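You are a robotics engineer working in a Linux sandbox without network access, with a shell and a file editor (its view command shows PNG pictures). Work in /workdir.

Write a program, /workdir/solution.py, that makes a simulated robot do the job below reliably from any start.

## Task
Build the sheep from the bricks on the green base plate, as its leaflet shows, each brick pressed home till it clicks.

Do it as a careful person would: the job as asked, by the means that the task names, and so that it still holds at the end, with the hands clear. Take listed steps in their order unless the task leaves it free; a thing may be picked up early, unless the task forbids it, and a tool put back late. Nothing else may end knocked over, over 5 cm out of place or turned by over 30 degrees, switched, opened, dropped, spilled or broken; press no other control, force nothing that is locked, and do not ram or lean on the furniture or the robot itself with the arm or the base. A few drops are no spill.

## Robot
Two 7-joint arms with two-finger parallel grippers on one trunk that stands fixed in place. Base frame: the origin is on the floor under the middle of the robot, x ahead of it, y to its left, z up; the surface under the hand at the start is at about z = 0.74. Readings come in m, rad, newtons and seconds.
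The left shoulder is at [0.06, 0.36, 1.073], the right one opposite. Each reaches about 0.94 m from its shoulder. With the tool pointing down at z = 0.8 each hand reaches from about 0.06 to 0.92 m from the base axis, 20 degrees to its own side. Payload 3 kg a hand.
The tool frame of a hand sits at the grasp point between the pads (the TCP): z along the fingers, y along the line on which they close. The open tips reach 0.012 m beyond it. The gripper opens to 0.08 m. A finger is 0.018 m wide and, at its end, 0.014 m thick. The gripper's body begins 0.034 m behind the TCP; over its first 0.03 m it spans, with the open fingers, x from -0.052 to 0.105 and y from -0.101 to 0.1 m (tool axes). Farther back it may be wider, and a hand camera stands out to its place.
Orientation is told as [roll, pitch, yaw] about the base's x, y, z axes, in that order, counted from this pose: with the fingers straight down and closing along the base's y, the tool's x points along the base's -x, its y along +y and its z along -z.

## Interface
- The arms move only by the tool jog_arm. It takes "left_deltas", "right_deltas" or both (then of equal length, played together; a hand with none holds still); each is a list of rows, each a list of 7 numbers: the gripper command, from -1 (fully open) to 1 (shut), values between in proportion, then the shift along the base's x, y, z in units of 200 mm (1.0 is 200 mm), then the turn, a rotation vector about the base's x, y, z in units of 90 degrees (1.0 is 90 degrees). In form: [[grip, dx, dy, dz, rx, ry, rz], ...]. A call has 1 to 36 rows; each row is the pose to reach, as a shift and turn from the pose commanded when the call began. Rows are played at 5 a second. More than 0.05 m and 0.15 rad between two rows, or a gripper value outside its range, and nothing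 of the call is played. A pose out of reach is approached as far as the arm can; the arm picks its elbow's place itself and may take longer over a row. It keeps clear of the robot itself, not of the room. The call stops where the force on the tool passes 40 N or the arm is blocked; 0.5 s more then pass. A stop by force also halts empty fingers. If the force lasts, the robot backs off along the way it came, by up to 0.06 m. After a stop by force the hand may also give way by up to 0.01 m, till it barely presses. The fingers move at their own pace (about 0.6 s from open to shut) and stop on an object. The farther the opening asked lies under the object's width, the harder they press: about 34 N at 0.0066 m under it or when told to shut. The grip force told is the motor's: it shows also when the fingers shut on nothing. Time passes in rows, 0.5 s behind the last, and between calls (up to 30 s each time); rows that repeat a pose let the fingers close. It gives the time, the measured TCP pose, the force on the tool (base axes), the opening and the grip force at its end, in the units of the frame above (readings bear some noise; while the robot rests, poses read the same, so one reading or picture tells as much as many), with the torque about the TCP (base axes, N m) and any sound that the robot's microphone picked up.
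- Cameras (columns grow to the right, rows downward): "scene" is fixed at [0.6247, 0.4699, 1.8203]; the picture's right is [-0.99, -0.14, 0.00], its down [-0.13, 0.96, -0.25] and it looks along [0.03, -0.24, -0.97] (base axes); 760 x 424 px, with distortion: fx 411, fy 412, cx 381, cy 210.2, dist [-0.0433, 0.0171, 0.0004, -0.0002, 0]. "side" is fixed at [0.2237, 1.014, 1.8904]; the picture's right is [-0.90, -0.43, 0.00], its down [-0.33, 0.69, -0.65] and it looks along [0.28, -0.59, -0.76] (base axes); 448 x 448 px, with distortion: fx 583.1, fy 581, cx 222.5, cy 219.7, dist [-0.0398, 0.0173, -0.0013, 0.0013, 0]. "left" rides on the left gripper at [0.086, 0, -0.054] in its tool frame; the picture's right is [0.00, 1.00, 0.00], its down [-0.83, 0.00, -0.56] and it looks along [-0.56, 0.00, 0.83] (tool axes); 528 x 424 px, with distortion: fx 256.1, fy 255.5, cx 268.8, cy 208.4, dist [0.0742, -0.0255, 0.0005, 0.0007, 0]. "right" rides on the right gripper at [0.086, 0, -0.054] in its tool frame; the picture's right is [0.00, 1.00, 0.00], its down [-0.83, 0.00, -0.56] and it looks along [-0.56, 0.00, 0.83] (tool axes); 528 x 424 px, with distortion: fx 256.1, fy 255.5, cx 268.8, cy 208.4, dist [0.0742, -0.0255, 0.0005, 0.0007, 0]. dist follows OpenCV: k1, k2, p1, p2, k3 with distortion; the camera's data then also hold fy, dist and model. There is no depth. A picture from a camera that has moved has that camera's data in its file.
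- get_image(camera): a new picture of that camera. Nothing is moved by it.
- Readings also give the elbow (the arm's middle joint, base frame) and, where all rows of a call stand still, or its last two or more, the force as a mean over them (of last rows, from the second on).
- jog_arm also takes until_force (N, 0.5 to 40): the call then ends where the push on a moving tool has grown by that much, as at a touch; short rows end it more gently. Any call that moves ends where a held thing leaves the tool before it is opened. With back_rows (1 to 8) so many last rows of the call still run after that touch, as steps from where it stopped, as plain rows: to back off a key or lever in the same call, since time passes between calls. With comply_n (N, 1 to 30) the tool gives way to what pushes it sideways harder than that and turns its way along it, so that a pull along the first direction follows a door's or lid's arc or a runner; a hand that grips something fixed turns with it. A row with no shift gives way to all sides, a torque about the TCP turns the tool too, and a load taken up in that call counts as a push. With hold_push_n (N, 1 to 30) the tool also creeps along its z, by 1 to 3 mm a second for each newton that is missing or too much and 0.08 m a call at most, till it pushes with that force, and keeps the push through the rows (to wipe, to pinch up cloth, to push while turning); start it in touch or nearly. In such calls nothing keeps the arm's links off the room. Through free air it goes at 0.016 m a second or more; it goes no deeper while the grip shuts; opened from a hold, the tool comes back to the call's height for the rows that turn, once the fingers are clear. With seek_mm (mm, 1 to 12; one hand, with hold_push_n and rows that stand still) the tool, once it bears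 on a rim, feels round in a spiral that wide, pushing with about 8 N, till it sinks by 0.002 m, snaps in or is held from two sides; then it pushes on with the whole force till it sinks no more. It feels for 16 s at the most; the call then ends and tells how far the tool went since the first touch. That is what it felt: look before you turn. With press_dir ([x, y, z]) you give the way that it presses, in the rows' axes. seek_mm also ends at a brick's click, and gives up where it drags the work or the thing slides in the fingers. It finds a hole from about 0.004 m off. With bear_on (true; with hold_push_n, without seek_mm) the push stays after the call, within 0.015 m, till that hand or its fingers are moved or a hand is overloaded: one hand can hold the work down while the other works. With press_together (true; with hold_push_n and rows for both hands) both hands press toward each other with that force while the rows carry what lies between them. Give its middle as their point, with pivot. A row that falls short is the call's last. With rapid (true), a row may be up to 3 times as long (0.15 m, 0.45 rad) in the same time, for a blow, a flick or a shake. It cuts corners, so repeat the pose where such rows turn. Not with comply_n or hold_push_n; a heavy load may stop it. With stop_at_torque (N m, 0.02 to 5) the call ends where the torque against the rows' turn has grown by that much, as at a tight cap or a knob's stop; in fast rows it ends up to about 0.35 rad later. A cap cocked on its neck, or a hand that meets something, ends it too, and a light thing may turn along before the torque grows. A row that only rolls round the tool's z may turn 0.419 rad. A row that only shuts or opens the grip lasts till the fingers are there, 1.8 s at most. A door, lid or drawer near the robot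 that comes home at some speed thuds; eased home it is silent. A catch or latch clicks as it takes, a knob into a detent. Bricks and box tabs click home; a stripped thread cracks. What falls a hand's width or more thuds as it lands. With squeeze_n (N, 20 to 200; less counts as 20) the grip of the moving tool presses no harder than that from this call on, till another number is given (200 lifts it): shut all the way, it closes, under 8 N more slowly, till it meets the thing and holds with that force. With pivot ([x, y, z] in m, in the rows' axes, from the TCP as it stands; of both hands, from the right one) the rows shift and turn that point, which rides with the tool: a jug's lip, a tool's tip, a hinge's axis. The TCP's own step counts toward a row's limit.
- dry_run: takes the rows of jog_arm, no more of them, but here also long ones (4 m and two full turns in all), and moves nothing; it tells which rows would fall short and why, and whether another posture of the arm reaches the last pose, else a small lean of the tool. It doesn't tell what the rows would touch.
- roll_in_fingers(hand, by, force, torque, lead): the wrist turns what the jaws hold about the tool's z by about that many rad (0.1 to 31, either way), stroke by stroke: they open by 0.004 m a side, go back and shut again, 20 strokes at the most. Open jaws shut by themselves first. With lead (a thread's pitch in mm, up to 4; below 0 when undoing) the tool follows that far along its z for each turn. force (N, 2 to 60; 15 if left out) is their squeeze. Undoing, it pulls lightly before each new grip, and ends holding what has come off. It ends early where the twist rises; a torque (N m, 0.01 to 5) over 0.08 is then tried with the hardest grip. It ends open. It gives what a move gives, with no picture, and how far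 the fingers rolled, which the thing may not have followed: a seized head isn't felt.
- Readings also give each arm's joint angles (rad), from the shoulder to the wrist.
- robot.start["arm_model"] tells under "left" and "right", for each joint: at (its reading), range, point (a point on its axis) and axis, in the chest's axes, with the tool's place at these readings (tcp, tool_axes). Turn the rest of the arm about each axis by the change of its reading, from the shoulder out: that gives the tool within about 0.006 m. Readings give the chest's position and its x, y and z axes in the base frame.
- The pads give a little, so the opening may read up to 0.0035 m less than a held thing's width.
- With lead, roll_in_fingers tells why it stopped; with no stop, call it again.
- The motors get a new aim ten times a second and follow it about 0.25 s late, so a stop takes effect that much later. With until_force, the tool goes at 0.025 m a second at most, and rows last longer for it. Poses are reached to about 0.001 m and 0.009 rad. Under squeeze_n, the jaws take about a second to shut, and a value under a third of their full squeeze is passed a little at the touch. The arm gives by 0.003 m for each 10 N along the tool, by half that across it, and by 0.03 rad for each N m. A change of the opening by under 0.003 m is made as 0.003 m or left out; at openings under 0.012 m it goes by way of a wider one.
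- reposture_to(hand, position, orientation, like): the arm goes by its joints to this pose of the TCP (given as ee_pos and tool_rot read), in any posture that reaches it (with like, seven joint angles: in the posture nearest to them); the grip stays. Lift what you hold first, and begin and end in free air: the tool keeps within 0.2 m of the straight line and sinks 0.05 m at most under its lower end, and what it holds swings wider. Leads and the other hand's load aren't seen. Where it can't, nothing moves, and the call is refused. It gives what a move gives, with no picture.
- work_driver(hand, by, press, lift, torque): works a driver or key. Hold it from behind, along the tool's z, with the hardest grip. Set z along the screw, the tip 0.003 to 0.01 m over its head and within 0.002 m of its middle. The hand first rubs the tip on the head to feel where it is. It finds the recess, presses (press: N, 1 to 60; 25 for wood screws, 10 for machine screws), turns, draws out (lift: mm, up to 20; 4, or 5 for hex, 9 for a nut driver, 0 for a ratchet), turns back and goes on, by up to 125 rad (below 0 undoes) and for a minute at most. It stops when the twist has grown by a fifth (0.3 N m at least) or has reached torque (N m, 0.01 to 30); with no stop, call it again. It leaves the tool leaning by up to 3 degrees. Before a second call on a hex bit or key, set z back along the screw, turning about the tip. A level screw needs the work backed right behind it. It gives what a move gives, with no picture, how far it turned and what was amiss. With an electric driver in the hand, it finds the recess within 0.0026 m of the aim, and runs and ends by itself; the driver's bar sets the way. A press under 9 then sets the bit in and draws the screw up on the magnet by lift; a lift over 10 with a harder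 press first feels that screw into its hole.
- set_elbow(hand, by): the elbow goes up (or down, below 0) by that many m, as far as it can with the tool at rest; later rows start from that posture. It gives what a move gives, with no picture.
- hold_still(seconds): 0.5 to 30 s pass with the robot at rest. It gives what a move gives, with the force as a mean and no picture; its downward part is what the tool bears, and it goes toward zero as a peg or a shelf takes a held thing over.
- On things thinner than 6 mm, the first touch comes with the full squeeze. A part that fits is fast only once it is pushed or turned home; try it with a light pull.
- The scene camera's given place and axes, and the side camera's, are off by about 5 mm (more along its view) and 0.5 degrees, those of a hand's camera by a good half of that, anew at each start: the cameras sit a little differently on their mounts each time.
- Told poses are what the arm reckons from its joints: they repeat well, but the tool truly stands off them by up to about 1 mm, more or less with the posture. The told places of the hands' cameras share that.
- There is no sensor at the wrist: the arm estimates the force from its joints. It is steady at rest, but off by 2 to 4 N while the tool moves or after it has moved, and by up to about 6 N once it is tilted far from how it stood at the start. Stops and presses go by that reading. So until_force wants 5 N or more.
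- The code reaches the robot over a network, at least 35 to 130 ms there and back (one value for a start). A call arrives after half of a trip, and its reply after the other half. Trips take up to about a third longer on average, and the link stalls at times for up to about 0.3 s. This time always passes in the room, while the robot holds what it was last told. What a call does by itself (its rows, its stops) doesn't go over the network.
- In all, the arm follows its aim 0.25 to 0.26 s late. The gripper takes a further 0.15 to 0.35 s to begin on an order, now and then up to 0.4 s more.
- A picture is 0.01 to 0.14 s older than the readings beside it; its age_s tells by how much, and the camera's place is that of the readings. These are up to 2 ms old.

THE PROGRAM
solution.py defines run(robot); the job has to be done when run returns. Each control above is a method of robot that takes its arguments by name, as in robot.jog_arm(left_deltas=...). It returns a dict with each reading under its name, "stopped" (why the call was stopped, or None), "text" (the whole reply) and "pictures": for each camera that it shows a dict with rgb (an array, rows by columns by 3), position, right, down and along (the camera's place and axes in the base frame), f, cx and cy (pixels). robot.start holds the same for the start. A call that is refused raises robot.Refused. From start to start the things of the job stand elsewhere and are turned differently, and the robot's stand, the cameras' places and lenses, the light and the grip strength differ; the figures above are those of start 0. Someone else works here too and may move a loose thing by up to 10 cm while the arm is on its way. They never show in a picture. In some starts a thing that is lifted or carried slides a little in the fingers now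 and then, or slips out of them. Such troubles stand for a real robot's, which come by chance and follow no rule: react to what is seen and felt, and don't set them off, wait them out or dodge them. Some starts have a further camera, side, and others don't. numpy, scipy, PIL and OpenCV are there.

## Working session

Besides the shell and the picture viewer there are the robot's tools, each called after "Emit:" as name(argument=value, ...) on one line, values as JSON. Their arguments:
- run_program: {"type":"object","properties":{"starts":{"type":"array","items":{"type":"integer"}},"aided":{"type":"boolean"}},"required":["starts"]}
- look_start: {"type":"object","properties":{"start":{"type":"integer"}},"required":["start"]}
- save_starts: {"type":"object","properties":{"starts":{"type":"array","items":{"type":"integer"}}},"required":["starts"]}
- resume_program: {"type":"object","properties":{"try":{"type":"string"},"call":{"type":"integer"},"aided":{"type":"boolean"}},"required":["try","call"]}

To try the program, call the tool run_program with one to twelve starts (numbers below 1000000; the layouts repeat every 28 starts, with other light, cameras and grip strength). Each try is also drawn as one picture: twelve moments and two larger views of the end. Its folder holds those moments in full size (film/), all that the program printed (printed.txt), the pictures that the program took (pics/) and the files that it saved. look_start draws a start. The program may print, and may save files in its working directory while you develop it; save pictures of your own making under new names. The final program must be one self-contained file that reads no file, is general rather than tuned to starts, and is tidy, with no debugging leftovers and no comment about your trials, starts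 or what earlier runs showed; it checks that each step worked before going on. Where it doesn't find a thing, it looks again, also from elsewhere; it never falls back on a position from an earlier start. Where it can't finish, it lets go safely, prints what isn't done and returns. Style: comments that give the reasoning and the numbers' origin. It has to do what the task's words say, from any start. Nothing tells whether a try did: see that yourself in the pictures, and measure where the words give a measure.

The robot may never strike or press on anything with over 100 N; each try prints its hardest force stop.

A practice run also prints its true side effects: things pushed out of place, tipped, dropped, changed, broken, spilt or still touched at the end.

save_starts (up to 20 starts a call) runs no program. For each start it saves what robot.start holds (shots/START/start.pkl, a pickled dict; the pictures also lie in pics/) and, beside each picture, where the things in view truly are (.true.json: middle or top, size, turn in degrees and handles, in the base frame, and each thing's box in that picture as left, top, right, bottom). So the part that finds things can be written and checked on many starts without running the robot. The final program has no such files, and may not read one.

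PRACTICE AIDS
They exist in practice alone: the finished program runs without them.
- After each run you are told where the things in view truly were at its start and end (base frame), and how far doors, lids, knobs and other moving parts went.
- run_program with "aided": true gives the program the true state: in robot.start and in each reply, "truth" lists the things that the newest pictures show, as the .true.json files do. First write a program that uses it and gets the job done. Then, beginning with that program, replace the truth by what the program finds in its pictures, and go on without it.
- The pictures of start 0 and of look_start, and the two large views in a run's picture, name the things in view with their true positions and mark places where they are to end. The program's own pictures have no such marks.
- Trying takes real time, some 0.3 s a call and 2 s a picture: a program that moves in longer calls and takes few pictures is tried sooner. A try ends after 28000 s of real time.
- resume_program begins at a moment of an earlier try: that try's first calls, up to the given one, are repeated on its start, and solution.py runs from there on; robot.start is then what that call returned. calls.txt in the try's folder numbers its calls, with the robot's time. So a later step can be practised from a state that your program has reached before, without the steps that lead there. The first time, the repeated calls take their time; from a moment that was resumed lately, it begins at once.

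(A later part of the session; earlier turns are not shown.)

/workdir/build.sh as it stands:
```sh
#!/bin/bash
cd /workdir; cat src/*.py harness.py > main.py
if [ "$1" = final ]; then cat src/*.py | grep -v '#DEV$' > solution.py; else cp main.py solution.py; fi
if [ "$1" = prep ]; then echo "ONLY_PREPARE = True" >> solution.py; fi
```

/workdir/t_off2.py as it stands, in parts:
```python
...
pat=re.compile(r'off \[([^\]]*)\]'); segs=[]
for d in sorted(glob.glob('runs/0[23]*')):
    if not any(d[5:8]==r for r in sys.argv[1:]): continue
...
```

Emit:
run_program(starts=[196,198,199,200,201,202,203,204,205,206,207,208], aided=true)

```text
start 196: the program ran to its end; ended at 995 s after 635 calls; force stops 1, the hardest at 40 N; side effects: none; picture: runs/040_start196/film.png
truly, at the start (base frame, m): green base plate middle [0.678, 0.313, 0.745], turned 41.0 degrees; black two-by-two brick middle [0.625, 0.576, 0.752], turned 101.0 degrees; black two-by-two brick middle [0.467, -0.011, 0.752], turned 179.0 degrees; white two-by-six building plate middle [0.744, -0.069, 0.745], turned -66.0 degrees; white two-by-four brick middle [0.832, 0.516, 0.752], turned 71.0 degrees; white two-by-four brick middle [0.605, 0.495, 0.752], turned 12.0 degrees; white two-by-four brick middle [0.513, 0.304, 0.752], turned 99.0 degrees; white two-by-two sloped brick middle [0.503, 0.465, 0.752], turned 66.0 degrees; white two-by-two brick middle [0.443, 0.182, 0.752], turned 150.0 degrees; white two-by-four building plate middle [0.447, 0.384, 0.745], turned 86.0 degrees; red two-by-two building plate middle [0.562, 0.003, 0.745], turned -78.0 degrees; black two-by-three brick middle [0.525, 0.201, 0.752], turned -9.0 degrees; black one-by-four building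 plate middle [0.716, 0.491, 0.745], turned 132.0 degrees; black two-by-two sloped brick middle [0.511, 0.119, 0.752], turned 79.0 degrees; white one-by-two brick middle [0.402, 0.419, 0.752], turned -93.0 degrees; yellow round brick middle [0.547, -0.132, 0.752], turned -100.0 degrees
truly, at the end (base frame, m): green base plate middle [0.675, 0.312, 0.745], turned 41.0 degrees; black two-by-two brick middle [0.699, 0.333, 0.758], turned 41.0 degrees; black two-by-two brick middle [0.651, 0.291, 0.758], turned -140.0 degrees; white two-by-six building plate middle [0.675, 0.312, 0.771], turned 41.0 degrees; white two-by-four brick middle [0.651, 0.291, 0.784], turned 41.0 degrees; white two-by-four brick middle [0.675, 0.312, 0.803], turned 40.0 degrees; white two-by-four brick middle [0.699, 0.333, 0.784], turned 41.0 degrees; white two-by-two sloped brick middle [0.711, 0.343, 0.803], turned 41.0 degrees; white two-by-two brick middle [0.638, 0.281, 0.803], turned 130.0 degrees; white two-by-four building plate middle [0.675, 0.312, 0.816], turned 40.0 degrees; red two-by-two building plate middle [0.638, 0.281, 0.816], turned -49.0 degrees; black two-by-three brick middle [0.632, 0.275, 0.829], turned 41.0 degrees; black one-by-four building plate middle [0.644, 0.286, 0.841], turned 131.0 degrees; black two-by-two sloped brick middle [0.626, 0.27, 0.848], turned -139.0 degrees; white one-by-two brick middle [0.644, 0.286, 0.854], turned -50.0 degrees; yellow round brick middle [0.703, 0.378, 0.758], turned -139.0 degrees
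Starting afresh: the black 2x2 brick has slipped out of the fingers.
Starting afresh: the white 2x6 plate has slipped out of the fingers.
Starting afresh: the white 2x6 plate isn't where it was.
Starting afresh: the white 2x4 brick doesn't sit right in the fingers.
The sheep is built.

start 198: the program ran to its end; ended at 789 s after 497 calls; force stops 0; side effects: none; picture: runs/040_start198/film.png
truly, at the start (base frame, m): green base plate middle [0.523, 0.299, 0.745], turned 95.0 degrees; black two-by-two brick middle [0.63, 0.326, 0.752], turned 13.0 degrees; black two-by-two brick middle [0.52, 0.07, 0.752], turned -26.0 degrees; white two-by-six building plate middle [0.773, -0.08, 0.745], turned -128.0 degrees; white two-by-four brick middle [0.363, 0.345, 0.752], turned -122.0 degrees; white two-by-four brick middle [0.734, 0.375, 0.752], turned 28.0 degrees; white two-by-four brick middle [0.65, 0.247, 0.752], turned -171.0 degrees; white two-by-two sloped brick middle [0.643, 0.409, 0.752], turned -74.0 degrees; white two-by-two brick middle [0.74, 0.148, 0.752], turned 28.0 degrees; white two-by-four building plate middle [0.594, 0.546, 0.745], turned -57.0 degrees; red two-by-two building plate middle [0.546, -0.032, 0.745], turned -151.0 degrees; black two-by-three brick middle [0.75, 0.266, 0.752], turned -125.0 degrees; black one-by-four building plate middle [0.636, 0.641, 0.745], turned 69.0 degrees; black two-by-two sloped brick middle [0.633, 0.19, 0.752], turned -60.0 degrees; white one-by-two brick middle [0.476, 0.552, 0.752], turned -169.0 degrees; yellow round brick middle [0.553, 0.166, 0.752], turned 160.0 degrees
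truly, at the end (base frame, m): green base plate middle [0.528, 0.375, 0.745], turned 93.0 degrees; black two-by-two brick middle [0.53, 0.343, 0.758], turned 3.0 degrees; black two-by-two brick middle [0.527, 0.407, 0.758], turned 3.0 degrees; white two-by-six building plate middle [0.528, 0.375, 0.771], turned -87.0 degrees; white two-by-four brick middle [0.53, 0.343, 0.784], turned -87.0 degrees; white two-by-four brick middle [0.528, 0.375, 0.803], turned 93.0 degrees; white two-by-four brick middle [0.527, 0.407, 0.784], turned 93.0 degrees; white two-by-two sloped brick middle [0.531, 0.327, 0.803], turned -87.0 degrees; white two-by-two brick middle [0.526, 0.423, 0.803], turned 93.0 degrees; white two-by-four building plate middle [0.528, 0.375, 0.816], turned -87.0 degrees; red two-by-two building plate middle [0.526, 0.423, 0.816], turned -87.0 degrees; black two-by-three brick middle [0.525, 0.431, 0.829], turned -87.0 degrees; black one-by-four building plate middle [0.526, 0.415, 0.841], turned 3.0 degrees; black two-by-two sloped brick middle [0.525, 0.439, 0.848], turned 93.0 degrees; white one-by-two brick middle [0.526, 0.415, 0.854], turned -177.0 degrees; yellow round brick middle [0.563, 0.312, 0.758], turned 93.0 degrees
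Starting afresh: the base plate isn't where it was.
Starting afresh: no grasp will do for the black 2x3 brick.
The sheep is built.

start 199: the program ran to its end; ended at 711 s after 453 calls; force stops 0; side effects: none; picture: runs/040_start199/film.png
truly, at the start (base frame, m): green base plate middle [0.563, 0.164, 0.745], turned -85.0 degrees; black two-by-two brick middle [0.364, 0.309, 0.752], turned 162.0 degrees; black two-by-two brick middle [0.664, 0.225, 0.752], turned -32.0 degrees; white two-by-six building plate middle [0.65, 0.331, 0.745], turned -80.0 degrees; white two-by-four brick middle [0.598, 0.439, 0.752], turned -59.0 degrees; white two-by-four brick middle [0.756, 0.608, 0.752], turned 147.0 degrees; white two-by-four brick middle [0.625, -0.047, 0.752], turned -1.0 degrees; white two-by-two sloped brick middle [0.42, 0.393, 0.752], turned -10.0 degrees; white two-by-two brick middle [0.883, -0.044, 0.752], turned 25.0 degrees; white two-by-four building plate middle [0.575, 0.546, 0.745], turned -153.0 degrees; red two-by-two building plate middle [0.392, 0.046, 0.745], turned 89.0 degrees; black two-by-three brick middle [0.527, -0.051, 0.752], turned -157.0 degrees; black one-by-four building plate middle [0.717, 0.521, 0.745], turned -10.0 degrees; black two-by-two sloped brick middle [0.665, 0.156, 0.752], turned -94.0 degrees; white one-by-two brick middle [0.496, 0.399, 0.752], turned 97.0 degrees; yellow round brick middle [0.458, 0.207, 0.752], turned -16.0 degrees
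truly, at the end (base frame, m): green base plate middle [0.559, 0.164, 0.745], turned -84.0 degrees; black two-by-two brick middle [0.562, 0.132, 0.758], turned -174.0 degrees; black two-by-two brick middle [0.555, 0.195, 0.758], turned -84.0 degrees; white two-by-six building plate middle [0.559, 0.164, 0.771], turned -84.0 degrees; white two-by-four brick middle [0.562, 0.132, 0.784], turned -84.0 degrees; white two-by-four brick middle [0.559, 0.164, 0.803], turned 96.0 degrees; white two-by-four brick middle [0.555, 0.195, 0.784], turned 96.0 degrees; white two-by-two sloped brick middle [0.554, 0.211, 0.803], turned 96.0 degrees; white two-by-two brick middle [0.563, 0.116, 0.803], turned 6.0 degrees; white two-by-four building plate middle [0.558, 0.164, 0.816], turned 96.0 degrees; red two-by-two building plate middle [0.563, 0.116, 0.816], turned 96.0 degrees; black two-by-three brick middle [0.564, 0.108, 0.829], turned -84.0 degrees; black one-by-four building plate middle [0.562, 0.124, 0.841], turned 6.0 degrees; black two-by-two sloped brick middle [0.565, 0.1, 0.848], turned -84.0 degrees; white one-by-two brick middle [0.562, 0.124, 0.854], turned 6.0 degrees; yellow round brick middle [0.52, 0.224, 0.758], turned 6.0 degrees
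The sheep is built.

start 200: the program ran to its end; ended at 740 s after 487 calls; force stops 0; side effects: none; picture: runs/040_start200/film.png
truly, at the start (base frame, m): green base plate middle [0.484, 0.036, 0.745], turned 61.0 degrees; black two-by-two brick middle [0.575, 0.373, 0.752], turned -140.0 degrees; black two-by-two brick middle [0.576, -0.187, 0.752], turned 106.0 degrees; white two-by-six building plate middle [0.663, -0.009, 0.745], turned 25.0 degrees; white two-by-four brick middle [0.514, 0.277, 0.752], turned 164.0 degrees; white two-by-four brick middle [0.662, 0.585, 0.752], turned 132.0 degrees; white two-by-four brick middle [0.779, 0.247, 0.752], turned 8.0 degrees; white two-by-two sloped brick middle [0.81, 0.391, 0.752], turned 10.0 degrees; white two-by-two brick middle [0.704, 0.214, 0.752], turned 107.0 degrees; white two-by-four building plate middle [0.647, 0.481, 0.745], turned 132.0 degrees; red two-by-two building plate middle [0.617, -0.102, 0.745], turned 38.0 degrees; black two-by-three brick middle [0.596, 0.262, 0.752], turned 153.0 degrees; black one-by-four building plate middle [0.716, 0.328, 0.745], turned -142.0 degrees; black two-by-two sloped brick middle [0.788, -0.026, 0.752], turned -167.0 degrees; white one-by-two brick middle [0.806, 0.111, 0.752], turned -178.0 degrees; yellow round brick middle [0.726, -0.187, 0.752], turned 110.0 degrees
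truly, at the end (base frame, m): green base plate middle [0.486, 0.035, 0.745], turned 62.0 degrees; black two-by-two brick middle [0.47, 0.007, 0.758], turned 152.0 degrees; black two-by-two brick middle [0.501, 0.063, 0.758], turned 152.0 degrees; white two-by-six building plate middle [0.486, 0.035, 0.771], turned 62.0 degrees; white two-by-four brick middle [0.501, 0.063, 0.784], turned 62.0 degrees; white two-by-four brick middle [0.485, 0.035, 0.803], turned 62.0 degrees; white two-by-four brick middle [0.47, 0.007, 0.784], turned 62.0 degrees; white two-by-two sloped brick middle [0.508, 0.077, 0.803], turned 62.0 degrees; white two-by-two brick middle [0.463, -0.007, 0.803], turned 62.0 degrees; white two-by-four building plate middle [0.485, 0.035, 0.816], turned 62.0 degrees; red two-by-two building plate middle [0.463, -0.007, 0.816], turned 62.0 degrees; black two-by-three brick middle [0.459, -0.014, 0.829], turned 62.0 degrees; black one-by-four building plate middle [0.466, 0.0, 0.841], turned 151.0 degrees; black two-by-two sloped brick middle [0.455, -0.021, 0.848], turned -118.0 degrees; white one-by-two brick middle [0.466, 0.0, 0.854], turned 152.0 degrees; yellow round brick middle [0.488, 0.106, 0.758], turned 152.0 degrees
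Starting afresh: no grasp will do for the white 1x2 brick.
The sheep is built.

start 201: the program ran to its end; ended at 774 s after 508 calls; force stops 0; side effects: none; picture: runs/040_start201/film.png
truly, at the start (base frame, m): green base plate middle [0.519, 0.372, 0.745], turned -103.0 degrees; black two-by-two brick middle [0.617, 0.604, 0.752], turned -53.0 degrees; black two-by-two brick middle [0.741, 0.274, 0.752], turned 101.0 degrees; white two-by-six building plate middle [0.663, 0.253, 0.745], turned -91.0 degrees; white two-by-four brick middle [0.692, 0.354, 0.752], turned -36.0 degrees; white two-by-four brick middle [0.381, 0.723, 0.752], turned -55.0 degrees; white two-by-four brick middle [0.494, 0.035, 0.752], turned 136.0 degrees; white two-by-two sloped brick middle [0.774, 0.54, 0.752], turned -63.0 degrees; white two-by-two brick middle [0.655, -0.052, 0.752], turned -49.0 degrees; white two-by-four building plate middle [0.705, 0.604, 0.745], turned -71.0 degrees; red two-by-two building plate middle [0.737, 0.421, 0.745], turned 170.0 degrees; black two-by-three brick middle [0.588, -0.012, 0.752], turned -66.0 degrees; black one-by-four building plate middle [0.504, 0.613, 0.745], turned -44.0 degrees; black two-by-two sloped brick middle [0.45, 0.111, 0.752], turned 154.0 degrees; white one-by-two brick middle [0.831, 0.692, 0.752], turned -43.0 degrees; yellow round brick middle [0.388, 0.296, 0.752], turned 109.0 degrees
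truly, at the end (base frame, m): green base plate middle [0.519, 0.372, 0.745], turned -104.0 degrees; black two-by-two brick middle [0.511, 0.341, 0.758], turned -104.0 degrees; black two-by-two brick middle [0.527, 0.403, 0.758], turned 166.0 degrees; white two-by-six building plate middle [0.519, 0.372, 0.771], turned -104.0 degrees; white two-by-four brick middle [0.526, 0.403, 0.784], turned -104.0 degrees; white two-by-four brick middle [0.519, 0.372, 0.803], turned -104.0 degrees; white two-by-four brick middle [0.511, 0.341, 0.784], turned -104.0 degrees; white two-by-two sloped brick middle [0.53, 0.418, 0.803], turned 76.0 degrees; white two-by-two brick middle [0.507, 0.325, 0.803], turned -14.0 degrees; white two-by-four building plate middle [0.519, 0.372, 0.816], turned -104.0 degrees; red two-by-two building plate middle [0.507, 0.325, 0.816], turned 76.0 degrees; black two-by-three brick middle [0.505, 0.318, 0.829], turned -104.0 degrees; black one-by-four building plate middle [0.509, 0.333, 0.841], turned -14.0 degrees; black two-by-two sloped brick middle [0.503, 0.31, 0.848], turned -104.0 degrees; white one-by-two brick middle [0.509, 0.333, 0.854], turned -14.0 degrees; yellow round brick middle [0.503, 0.442, 0.758], turned -104.0 degrees
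Starting afresh: no grasp will do for the white slope.
Trying again: the red 2x2 plate has missed its studs.
Starting afresh: the black slope wasn't gripped.
The sheep is built.

start 202: the program ran to its end; ended at 737 s after 485 calls; force stops 0; side effects: none; picture: runs/040_start202/film.png
truly, at the start (base frame, m): green base plate middle [0.597, 0.359, 0.745], turned 27.0 degrees; black two-by-two brick middle [0.685, 0.223, 0.752], turned -11.0 degrees; black two-by-two brick middle [0.758, 0.324, 0.752], turned 19.0 degrees; white two-by-six building plate middle [0.679, 0.151, 0.745], turned -165.0 degrees; white two-by-four brick middle [0.497, 0.474, 0.752], turned -10.0 degrees; white two-by-four brick middle [0.567, 0.637, 0.752], turned -57.0 degrees; white two-by-four brick middle [0.377, 0.262, 0.752], turned -103.0 degrees; white two-by-two sloped brick middle [0.79, 0.596, 0.752], turned 44.0 degrees; white two-by-two brick middle [0.575, 0.063, 0.752], turned 95.0 degrees; white two-by-four building plate middle [0.676, 0.547, 0.745], turned 104.0 degrees; red two-by-two building plate middle [0.394, 0.174, 0.745], turned -108.0 degrees; black two-by-three brick middle [0.435, 0.349, 0.752], turned -83.0 degrees; black one-by-four building plate middle [0.696, 0.709, 0.745], turned -80.0 degrees; black two-by-two sloped brick middle [0.533, 0.173, 0.752], turned 100.0 degrees; white one-by-two brick middle [0.791, 0.698, 0.752], turned -87.0 degrees; yellow round brick middle [0.704, 0.071, 0.752], turned -71.0 degrees
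truly, at the end (base frame, m): green base plate middle [0.6, 0.357, 0.745], turned 28.0 degrees; black two-by-two brick middle [0.629, 0.372, 0.758], turned 28.0 degrees; black two-by-two brick middle [0.572, 0.342, 0.758], turned 28.0 degrees; white two-by-six building plate middle [0.6, 0.357, 0.771], turned -152.0 degrees; white two-by-four brick middle [0.629, 0.372, 0.784], turned 28.0 degrees; white two-by-four brick middle [0.6, 0.357, 0.803], turned -152.0 degrees; white two-by-four brick middle [0.572, 0.342, 0.784], turned -152.0 degrees; white two-by-two sloped brick middle [0.643, 0.38, 0.803], turned 28.0 degrees; white two-by-two brick middle [0.558, 0.334, 0.803], turned 118.0 degrees; white two-by-four building plate middle [0.6, 0.357, 0.816], turned 28.0 degrees; red two-by-two building plate middle [0.558, 0.334, 0.816], turned -62.0 degrees; black two-by-three brick middle [0.551, 0.33, 0.829], turned -152.0 degrees; black one-by-four building plate middle [0.565, 0.338, 0.841], turned -62.0 degrees; black two-by-two sloped brick middle [0.544, 0.327, 0.848], turned -152.0 degrees; white one-by-two brick middle [0.565, 0.338, 0.854], turned -62.0 degrees; yellow round brick middle [0.642, 0.416, 0.758], turned -62.0 degrees
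Starting afresh: the black 2x2 brick isn't where it was.
Starting afresh: the white 2x4 brick doesn't sit right in the fingers.
The sheep is built.

start 203: the program ran to its end; ended at 867 s after 552 calls; force stops 0; side effects: none; picture: runs/040_start203/film.png
truly, at the start (base frame, m): green base plate middle [0.548, 0.291, 0.745], turned 87.0 degrees; black two-by-two brick middle [0.439, 0.257, 0.752], turned -27.0 degrees; black two-by-two brick middle [0.677, 0.178, 0.752], turned -38.0 degrees; white two-by-six building plate middle [0.687, -0.141, 0.745], turned 179.0 degrees; white two-by-four brick middle [0.517, 0.418, 0.752], turned -25.0 degrees; white two-by-four brick middle [0.605, 0.557, 0.752], turned 162.0 degrees; white two-by-four brick middle [0.752, -0.214, 0.752], turned -30.0 degrees; white two-by-two sloped brick middle [0.736, 0.295, 0.752], turned -96.0 degrees; white two-by-two brick middle [0.593, 0.02, 0.752], turned -170.0 degrees; white two-by-four building plate middle [0.676, 0.106, 0.745], turned -138.0 degrees; red two-by-two building plate middle [0.531, 0.147, 0.745], turned 120.0 degrees; black two-by-three brick middle [0.445, 0.161, 0.752], turned -62.0 degrees; black one-by-four building plate middle [0.626, 0.294, 0.745], turned -94.0 degrees; black two-by-two sloped brick middle [0.775, -0.024, 0.752], turned -136.0 degrees; white one-by-two brick middle [0.915, 0.464, 0.752], turned -122.0 degrees; yellow round brick middle [0.713, -0.054, 0.752], turned 21.0 degrees
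truly, at the end (base frame, m): green base plate middle [0.55, 0.294, 0.745], turned 86.0 degrees; black two-by-two brick middle [0.553, 0.326, 0.758], turned -4.0 degrees; black two-by-two brick middle [0.548, 0.262, 0.758], turned -4.0 degrees; white two-by-six building plate middle [0.55, 0.294, 0.771], turned -94.0 degrees; white two-by-four brick middle [0.553, 0.326, 0.784], turned 85.0 degrees; white two-by-four brick middle [0.548, 0.262, 0.784], turned 86.0 degrees; white two-by-four brick middle [0.55, 0.294, 0.803], turned 85.0 degrees; white two-by-two sloped brick middle [0.554, 0.342, 0.803], turned 85.0 degrees; white two-by-two brick middle [0.546, 0.246, 0.803], turned -94.0 degrees; white two-by-four building plate middle [0.55, 0.294, 0.816], turned -95.0 degrees; red two-by-two building plate middle [0.546, 0.246, 0.816], turned 175.0 degrees; black two-by-three brick middle [0.545, 0.238, 0.829], turned 85.0 degrees; black one-by-four building plate middle [0.547, 0.254, 0.841], turned -5.0 degrees; black two-by-two sloped brick middle [0.545, 0.23, 0.848], turned -95.0 degrees; white one-by-two brick middle [0.547, 0.254, 0.854], turned 175.0 degrees; yellow round brick middle [0.523, 0.36, 0.758], turned -4.0 degrees
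Trying again: the black slope has missed its studs.
The sheep is built.

start 204: the program ran to its end; ended at 699 s after 463 calls; force stops 0; side effects: none; picture: runs/040_start204/film.png
truly, at the start (base frame, m): green base plate middle [0.632, 0.35, 0.745], turned -9.0 degrees; black two-by-two brick middle [0.769, 0.45, 0.752], turned 22.0 degrees; black two-by-two brick middle [0.73, 0.217, 0.752], turned -176.0 degrees; white two-by-six building plate middle [0.569, 0.104, 0.745], turned -138.0 degrees; white two-by-four brick middle [0.773, 0.656, 0.752], turned -40.0 degrees; white two-by-four brick middle [0.623, 0.639, 0.752], turned -166.0 degrees; white two-by-four brick middle [0.788, 0.538, 0.752], turned 70.0 degrees; white two-by-two sloped brick middle [0.697, 0.664, 0.752], turned 128.0 degrees; white two-by-two brick middle [0.472, 0.258, 0.752], turned -148.0 degrees; white two-by-four building plate middle [0.506, 0.468, 0.745], turned 95.0 degrees; red two-by-two building plate middle [0.633, 0.248, 0.745], turned -91.0 degrees; black two-by-three brick middle [0.445, 0.176, 0.752], turned -53.0 degrees; black one-by-four building plate middle [0.626, 0.461, 0.745], turned 174.0 degrees; black two-by-two sloped brick middle [0.742, 0.034, 0.752], turned -61.0 degrees; white one-by-two brick middle [0.878, 0.331, 0.752], turned 130.0 degrees; yellow round brick middle [0.835, 0.26, 0.752], turned -99.0 degrees
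truly, at the end (base frame, m): green base plate middle [0.635, 0.348, 0.745], turned -8.0 degrees; black two-by-two brick middle [0.603, 0.353, 0.758], turned -8.0 degrees; black two-by-two brick middle [0.666, 0.344, 0.758], turned 172.0 degrees; white two-by-six building plate middle [0.635, 0.348, 0.771], turned 172.0 degrees; white two-by-four brick middle [0.635, 0.348, 0.803], turned -8.0 degrees; white two-by-four brick middle [0.603, 0.353, 0.784], turned 172.0 degrees; white two-by-four brick middle [0.666, 0.344, 0.784], turned -8.0 degrees; white two-by-two sloped brick middle [0.682, 0.342, 0.803], turned -8.0 degrees; white two-by-two brick middle [0.587, 0.355, 0.803], turned -98.0 degrees; white two-by-four building plate middle [0.635, 0.348, 0.816], turned -8.0 degrees; red two-by-two building plate middle [0.587, 0.355, 0.816], turned 172.0 degrees; black two-by-three brick middle [0.579, 0.356, 0.829], turned -8.0 degrees; black one-by-four building plate middle [0.595, 0.354, 0.841], turned 82.0 degrees; black two-by-two sloped brick middle [0.571, 0.357, 0.848], turned 172.0 degrees; white one-by-two brick middle [0.595, 0.354, 0.854], turned 82.0 degrees; yellow round brick middle [0.703, 0.371, 0.758], turned 172.0 degrees
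The sheep is built.

start 205: the program ran to its end; ended at 810 s after 509 calls; force stops 0; side effects: none; picture: runs/040_start205/film.png
truly, at the start (base frame, m): green base plate middle [0.671, 0.177, 0.745], turned -111.0 degrees; black two-by-two brick middle [0.582, 0.381, 0.752], turned -138.0 degrees; black two-by-two brick middle [0.498, 0.161, 0.752], turned -115.0 degrees; white two-by-six building plate middle [0.462, 0.058, 0.745], turned -130.0 degrees; white two-by-four brick middle [0.689, 0.385, 0.752], turned -50.0 degrees; white two-by-four brick middle [0.722, 0.501, 0.752], turned 153.0 degrees; white two-by-four brick middle [0.736, -0.049, 0.752], turned 102.0 degrees; white two-by-two sloped brick middle [0.821, 0.221, 0.752], turned 173.0 degrees; white two-by-two brick middle [0.562, 0.054, 0.752], turned 159.0 degrees; white two-by-four building plate middle [0.442, 0.554, 0.745], turned 112.0 degrees; red two-by-two building plate middle [0.72, -0.142, 0.745], turned 57.0 degrees; black two-by-three brick middle [0.811, 0.073, 0.752], turned -86.0 degrees; black one-by-four building plate middle [0.539, 0.287, 0.745], turned -19.0 degrees; black two-by-two sloped brick middle [0.752, 0.048, 0.752], turned 81.0 degrees; white one-by-two brick middle [0.429, 0.248, 0.752], turned -136.0 degrees; yellow round brick middle [0.561, -0.187, 0.752], turned -81.0 degrees
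truly, at the end (base frame, m): green base plate middle [0.67, 0.18, 0.745], turned -111.0 degrees; black two-by-two brick middle [0.659, 0.15, 0.758], turned -111.0 degrees; black two-by-two brick middle [0.682, 0.21, 0.758], turned -111.0 degrees; white two-by-six building plate middle [0.67, 0.18, 0.771], turned -111.0 degrees; white two-by-four brick middle [0.682, 0.21, 0.784], turned -111.0 degrees; white two-by-four brick middle [0.67, 0.18, 0.803], turned 69.0 degrees; white two-by-four brick middle [0.659, 0.15, 0.784], turned 69.0 degrees; white two-by-two sloped brick middle [0.688, 0.225, 0.803], turned 69.0 degrees; white two-by-two brick middle [0.653, 0.135, 0.803], turned 159.0 degrees; white two-by-four building plate middle [0.67, 0.18, 0.816], turned 69.0 degrees; red two-by-two building plate middle [0.653, 0.135, 0.816], turned 69.0 degrees; black two-by-three brick middle [0.65, 0.128, 0.829], turned 69.0 degrees; black one-by-four building plate middle [0.656, 0.143, 0.841], turned -21.0 degrees; black two-by-two sloped brick middle [0.648, 0.12, 0.848], turned -111.0 degrees; white one-by-two brick middle [0.656, 0.143, 0.854], turned 159.0 degrees; yellow round brick middle [0.664, 0.251, 0.758], turned -21.0 degrees
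Starting afresh: the black 2x3 brick has slipped out of the fingers.
Trying again: the black 2x3 brick has missed its studs.
The sheep is built.

start 206: the program ran to its end; ended at 680 s after 484 calls; force stops 0; side effects: none; picture: runs/040_start206/film.png
truly, at the start (base frame, m): green base plate middle [0.438, 0.468, 0.745], turned -119.0 degrees; black two-by-two brick middle [0.693, 0.489, 0.752], turned 56.0 degrees; black two-by-two brick middle [0.721, 0.235, 0.752], turned -48.0 degrees; white two-by-six building plate middle [0.731, 0.34, 0.745], turned -4.0 degrees; white two-by-four brick middle [0.781, 0.682, 0.752], turned 97.0 degrees; white two-by-four brick middle [0.733, 0.598, 0.752], turned 150.0 degrees; white two-by-four brick middle [0.59, 0.181, 0.752], turned 74.0 degrees; white two-by-two sloped brick middle [0.502, 0.767, 0.752], turned 64.0 degrees; white two-by-two brick middle [0.605, 0.254, 0.752], turned -32.0 degrees; white two-by-four building plate middle [0.482, 0.673, 0.745], turned -51.0 degrees; red two-by-two building plate middle [0.766, 0.122, 0.745], turned 84.0 degrees; black two-by-three brick middle [0.489, 0.287, 0.752], turned 49.0 degrees; black one-by-four building plate middle [0.611, 0.415, 0.745], turned 58.0 degrees; black two-by-two sloped brick middle [0.476, 0.134, 0.752], turned 67.0 degrees; white one-by-two brick middle [0.652, 0.724, 0.752], turned -133.0 degrees; yellow round brick middle [0.614, 0.067, 0.752], turned 99.0 degrees
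truly, at the end (base frame, m): green base plate middle [0.44, 0.467, 0.745], turned -118.0 degrees; black two-by-two brick middle [0.455, 0.496, 0.758], turned 62.0 degrees; black two-by-two brick middle [0.425, 0.439, 0.758], turned -28.0 degrees; white two-by-six building plate middle [0.44, 0.467, 0.771], turned 62.0 degrees; white two-by-four brick middle [0.44, 0.467, 0.803], turned 62.0 degrees; white two-by-four brick middle [0.455, 0.495, 0.784], turned 62.0 degrees; white two-by-four brick middle [0.425, 0.439, 0.784], turned 62.0 degrees; white two-by-two sloped brick middle [0.463, 0.51, 0.803], turned 62.0 degrees; white two-by-two brick middle [0.417, 0.425, 0.803], turned -28.0 degrees; white two-by-four building plate middle [0.44, 0.467, 0.816], turned -118.0 degrees; red two-by-two building plate middle [0.417, 0.425, 0.816], turned 152.0 degrees; black two-by-three brick middle [0.413, 0.418, 0.828], turned 62.0 degrees; black one-by-four building plate middle [0.421, 0.432, 0.841], turned 152.0 degrees; black two-by-two sloped brick middle [0.41, 0.411, 0.848], turned -118.0 degrees; white one-by-two brick middle [0.421, 0.432, 0.854], turned 152.0 degrees; yellow round brick middle [0.442, 0.539, 0.758], turned 152.0 degrees
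Trying again: the black 1x4 plate has missed its studs.
Trying again: the black 1x4 plate has missed its studs.
Trying again: the black 1x4 plate has missed its studs.
Trying again: the black slope has missed its studs.
Trying again: the white 1x2 brick has missed its studs.
The sheep is built.

start 207: the program ran to its end; ended at 712 s after 460 calls; force stops 0; side effects: none; picture: runs/040_start207/film.png
truly, at the start (base frame, m): green base plate middle [0.497, 0.296, 0.745], turned 90.0 degrees; black two-by-two brick middle [0.538, 0.107, 0.752], turned -131.0 degrees; black two-by-two brick middle [0.75, 0.011, 0.752], turned -129.0 degrees; white two-by-six building plate middle [0.627, 0.185, 0.745], turned 131.0 degrees; white two-by-four brick middle [0.774, 0.381, 0.752], turned -62.0 degrees; white two-by-four brick middle [0.423, 0.43, 0.752], turned -32.0 degrees; white two-by-four brick middle [0.388, 0.188, 0.752], turned -102.0 degrees; white two-by-two sloped brick middle [0.678, 0.278, 0.752], turned 108.0 degrees; white two-by-two brick middle [0.616, -0.075, 0.752], turned 38.0 degrees; white two-by-four building plate middle [0.68, 0.439, 0.745], turned -148.0 degrees; red two-by-two building plate middle [0.701, -0.078, 0.745], turned 169.0 degrees; black two-by-three brick middle [0.864, -0.045, 0.752], turned -28.0 degrees; black one-by-four building plate middle [0.638, 0.364, 0.745], turned 160.0 degrees; black two-by-two sloped brick middle [0.677, 0.026, 0.752], turned -168.0 degrees; white one-by-two brick middle [0.677, 0.549, 0.752], turned -60.0 degrees; yellow round brick middle [0.449, 0.026, 0.752], turned -60.0 degrees
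truly, at the end (base frame, m): green base plate middle [0.496, 0.295, 0.745], turned 89.0 degrees; black two-by-two brick middle [0.495, 0.263, 0.758], turned -91.0 degrees; black two-by-two brick middle [0.496, 0.327, 0.758], turned -90.0 degrees; white two-by-six building plate middle [0.496, 0.295, 0.771], turned 90.0 degrees; white two-by-four brick middle [0.496, 0.295, 0.803], turned -90.0 degrees; white two-by-four brick middle [0.495, 0.263, 0.784], turned -90.0 degrees; white two-by-four brick middle [0.496, 0.327, 0.784], turned -91.0 degrees; white two-by-two sloped brick middle [0.495, 0.247, 0.803], turned -90.0 degrees; white two-by-two brick middle [0.496, 0.343, 0.803], turned 89.0 degrees; white two-by-four building plate middle [0.496, 0.295, 0.816], turned -90.0 degrees; red two-by-two building plate middle [0.496, 0.343, 0.816], turned 179.0 degrees; black two-by-three brick middle [0.496, 0.351, 0.829], turned 89.0 degrees; black one-by-four building plate middle [0.496, 0.335, 0.841], turned 180.0 degrees; black two-by-two sloped brick middle [0.496, 0.359, 0.848], turned 89.0 degrees; white one-by-two brick middle [0.496, 0.335, 0.854], turned -1.0 degrees; yellow round brick middle [0.527, 0.231, 0.758], turned -90.0 degrees
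The sheep is built.

start 208: the program ran to its end; ended at 683 s after 456 calls; force stops 0; side effects: none; picture: runs/040_start208/film.png
truly, at the start (base frame, m): green base plate middle [0.509, 0.323, 0.745], turned -50.0 degrees; black two-by-two brick middle [0.674, 0.419, 0.752], turned 52.0 degrees; black two-by-two brick middle [0.75, 0.151, 0.752], turned 88.0 degrees; white two-by-six building plate middle [0.391, 0.05, 0.745], turned 20.0 degrees; white two-by-four brick middle [0.68, 0.212, 0.752], turned -113.0 degrees; white two-by-four brick middle [0.486, 0.65, 0.752], turned 75.0 degrees; white two-by-four brick middle [0.61, 0.117, 0.752], turned -150.0 degrees; white two-by-two sloped brick middle [0.747, 0.301, 0.752], turned 54.0 degrees; white two-by-two brick middle [0.608, -0.094, 0.752], turned 140.0 degrees; white two-by-four building plate middle [0.448, 0.537, 0.745], turned -78.0 degrees; red two-by-two building plate middle [0.638, -0.017, 0.745], turned -65.0 degrees; black two-by-three brick middle [0.521, 0.152, 0.752], turned 52.0 degrees; black one-by-four building plate middle [0.714, 0.552, 0.745], turned -112.0 degrees; black two-by-two sloped brick middle [0.675, 0.357, 0.752], turned -126.0 degrees; white one-by-two brick middle [0.463, 0.454, 0.752], turned 167.0 degrees; yellow round brick middle [0.703, -0.025, 0.752], turned 75.0 degrees
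truly, at the end (base frame, m): green base plate middle [0.506, 0.319, 0.745], turned -49.0 degrees; black two-by-two brick middle [0.527, 0.294, 0.758], turned 131.0 degrees; black two-by-two brick middle [0.485, 0.343, 0.758], turned 41.0 degrees; white two-by-six building plate middle [0.506, 0.319, 0.771], turned 131.0 degrees; white two-by-four brick middle [0.527, 0.294, 0.784], turned -49.0 degrees; white two-by-four brick middle [0.506, 0.319, 0.803], turned -49.0 degrees; white two-by-four brick middle [0.485, 0.343, 0.784], turned -49.0 degrees; white two-by-two sloped brick middle [0.537, 0.282, 0.803], turned -49.0 degrees; white two-by-two brick middle [0.474, 0.355, 0.803], turned -139.0 degrees; white two-by-four building plate middle [0.506, 0.319, 0.816], turned -49.0 degrees; red two-by-two building plate middle [0.474, 0.355, 0.816], turned -49.0 degrees; black two-by-three brick middle [0.469, 0.361, 0.829], turned 131.0 degrees; black one-by-four building plate middle [0.48, 0.349, 0.841], turned -139.0 degrees; black two-by-two sloped brick middle [0.464, 0.367, 0.848], turned 131.0 degrees; white one-by-two brick middle [0.48, 0.349, 0.854], turned -139.0 degrees; yellow round brick middle [0.572, 0.291, 0.758], turned 41.0 degrees
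The sheep is built.
```

```bash
cd /workdir; cp -r src src_ctx11b; sed -i "s/runs\/0\[23\]\*/runs\/0[234]*/" t_off.py t_off2.py; python t_off2.py 040; python t_off.py 040 | head -6; for r in 040_start201 039_start212; do grep -B4 -A7 "wasn't gripped" runs/$r/log.txt | cut -c1-170; echo; done; grep -B5 "no grasp" runs/040_start20[01]/log.txt | cut -c1-150 | sed 's/runs.040_start//'
```

```text
force 1 mean n 6.0 rms of segment means [0.23 0.13 0.13] max [0.23 0.13 0.13]
slip 3 mean n 20.0 rms of segment means [0.06 0.1  0.07] max [0.09 0.15 0.09]
start 10 mean n 32.0 rms of segment means [0.09 0.05 0.06] max [0.14 0.08 0.09]
180 first tries, missed 9 mean off [ 0.06 -0.03] sd [0.3  0.29] corr over/touch [np.float64(0.49), np.float64(0.67)]
0 0.25 over 43 0.0 touch 53 0.0
0.25 0.45 over 86 0.047 touch 68 0.015
0.45 0.65 over 39 0.103 touch 41 0.122
0.65 0.85 over 9 0.111 touch 10 0.1
0.85 3 over 3 0.0 touch 8 0.25
[377 v73] pick black slope left [ 0.451  0.111  0.759 -3.591 -0.   ] opening 0.039
[383 v74] table 3 far 0 doubt 0 plate [0.52  0.373] 
[383 v74] hover 0.85 True
[387 v74] shut off [ 0.2 -0.2 -0.1 -1.  -4. ] to home None F [-0.8  0.   1.4] o 0.0 ['click']
[389 v74] SNAG the black slope wasn't gripped
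[395 v75] table 2 far 0 doubt 0 plate [0.52  0.373] 
[398 v76] table 3 far 1 doubt 0 plate [0.519 0.373] 
[398 v76] strange [[0.483, 0.359, 0.76], [0.424, 0.048, 0.76]] lost at [0.4509 0.1113 0.7516]
[414 v81] votes 4.86 [0.429 0.043 0.745] merit 0.82
[414 v81] fallen 0.7 [0.8]
[414 v81] found black slope stray False 424.76 45.93 739.34 | -4 -7 2537 TRUE off [-0. -0. -1.] tilt 0 mine 0
[414 v81] ===== 12 black slope

[170 v30] pick white 2x4 brick left [ 0.536  0.505  0.758  0.195 -0.   ] opening 0.039
[174 v31] table 11 far 0 doubt 0 plate [0.535 0.222] 
[174 v31] hover 0.6 True
[178 v31] shut off [-0.2  0.3 -0.2 -3.   2. ] to home None F [1.6 0.8 0. ] o 0.0 ['click']
[180 v31] SNAG the white 2x4 brick wasn't gripped
[184 v32] table 10 far 0 doubt 0 plate [0.535 0.222] 
[187 v33] table 11 far 1 doubt 0 plate [0.535 0.221] 
[187 v33] strange [[0.48, 0.542, 0.76]] lost at [0.5284 0.5043 0.7516]
[202 v37] votes 3.99 [0.47  0.542 0.745] merit 1.03
[202 v37] fallen 0.64 [1.02]
[202 v37] found white 2x4 brick stray False 480.61 545.52 739.90 | 23 -2 147 TRUE off [-0.  0. -0.] tilt 0 mine 1
[202 v37] ===== 3 white 2x4 brick

200/log.txt-[381 v71] lay down [0.78  0.12  0.758 0.042 0.003] 
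200/log.txt-[385 v71] laid off [ 0.6 -0.1  0.2 -0.  -1. ] to home None F [-0.3  0.   1.5] o 0.0149 ['click']
200/log.txt-[387 v71] pick white 1x2 brick left [ 0.78   0.123  0.758 -1.529 -0.   ] opening 0.039
200/log.txt-[390 v72] table 2 far 0 doubt 0 plate [0.485 0.035] 
200/log.txt-[390 v72] hover 0.9 True
200/log.txt:[390 v72] SNAG no grasp will do for the white 1x2 brick
--
201/log.txt-[170 v37] plate 0.87 0.0 0.96 0.0
201/log.txt-[170 v37] ===== 5 white slope
201/log.txt-[170 v37] pick white slope left [ 0.773  0.54   0.758 -1.104 -0.   ] opening 0.039
201/log.txt-[173 v38] table 10 far 0 doubt 0 plate [0.52  0.373] 
201/log.txt-[173 v38] hover 0.85 True
201/log.txt:[173 v38] SNAG no grasp will do for the white slope
```

```bash
cd /workdir && ./build.sh final && cp solution.py final_d.py && grep -n -E "trace|DEV|FALSE_NEG|pickle|open\(" solution.py; awk 'length>117' solution.py; python -c "import solution" && wc -l solution.py; python -m pyflakes solution.py 2>&1 | head; diff final_c.py solution.py | grep -c '^[<>]'
```

```text
2144 solution.py
python3.13: No module named pyflakes
76
```

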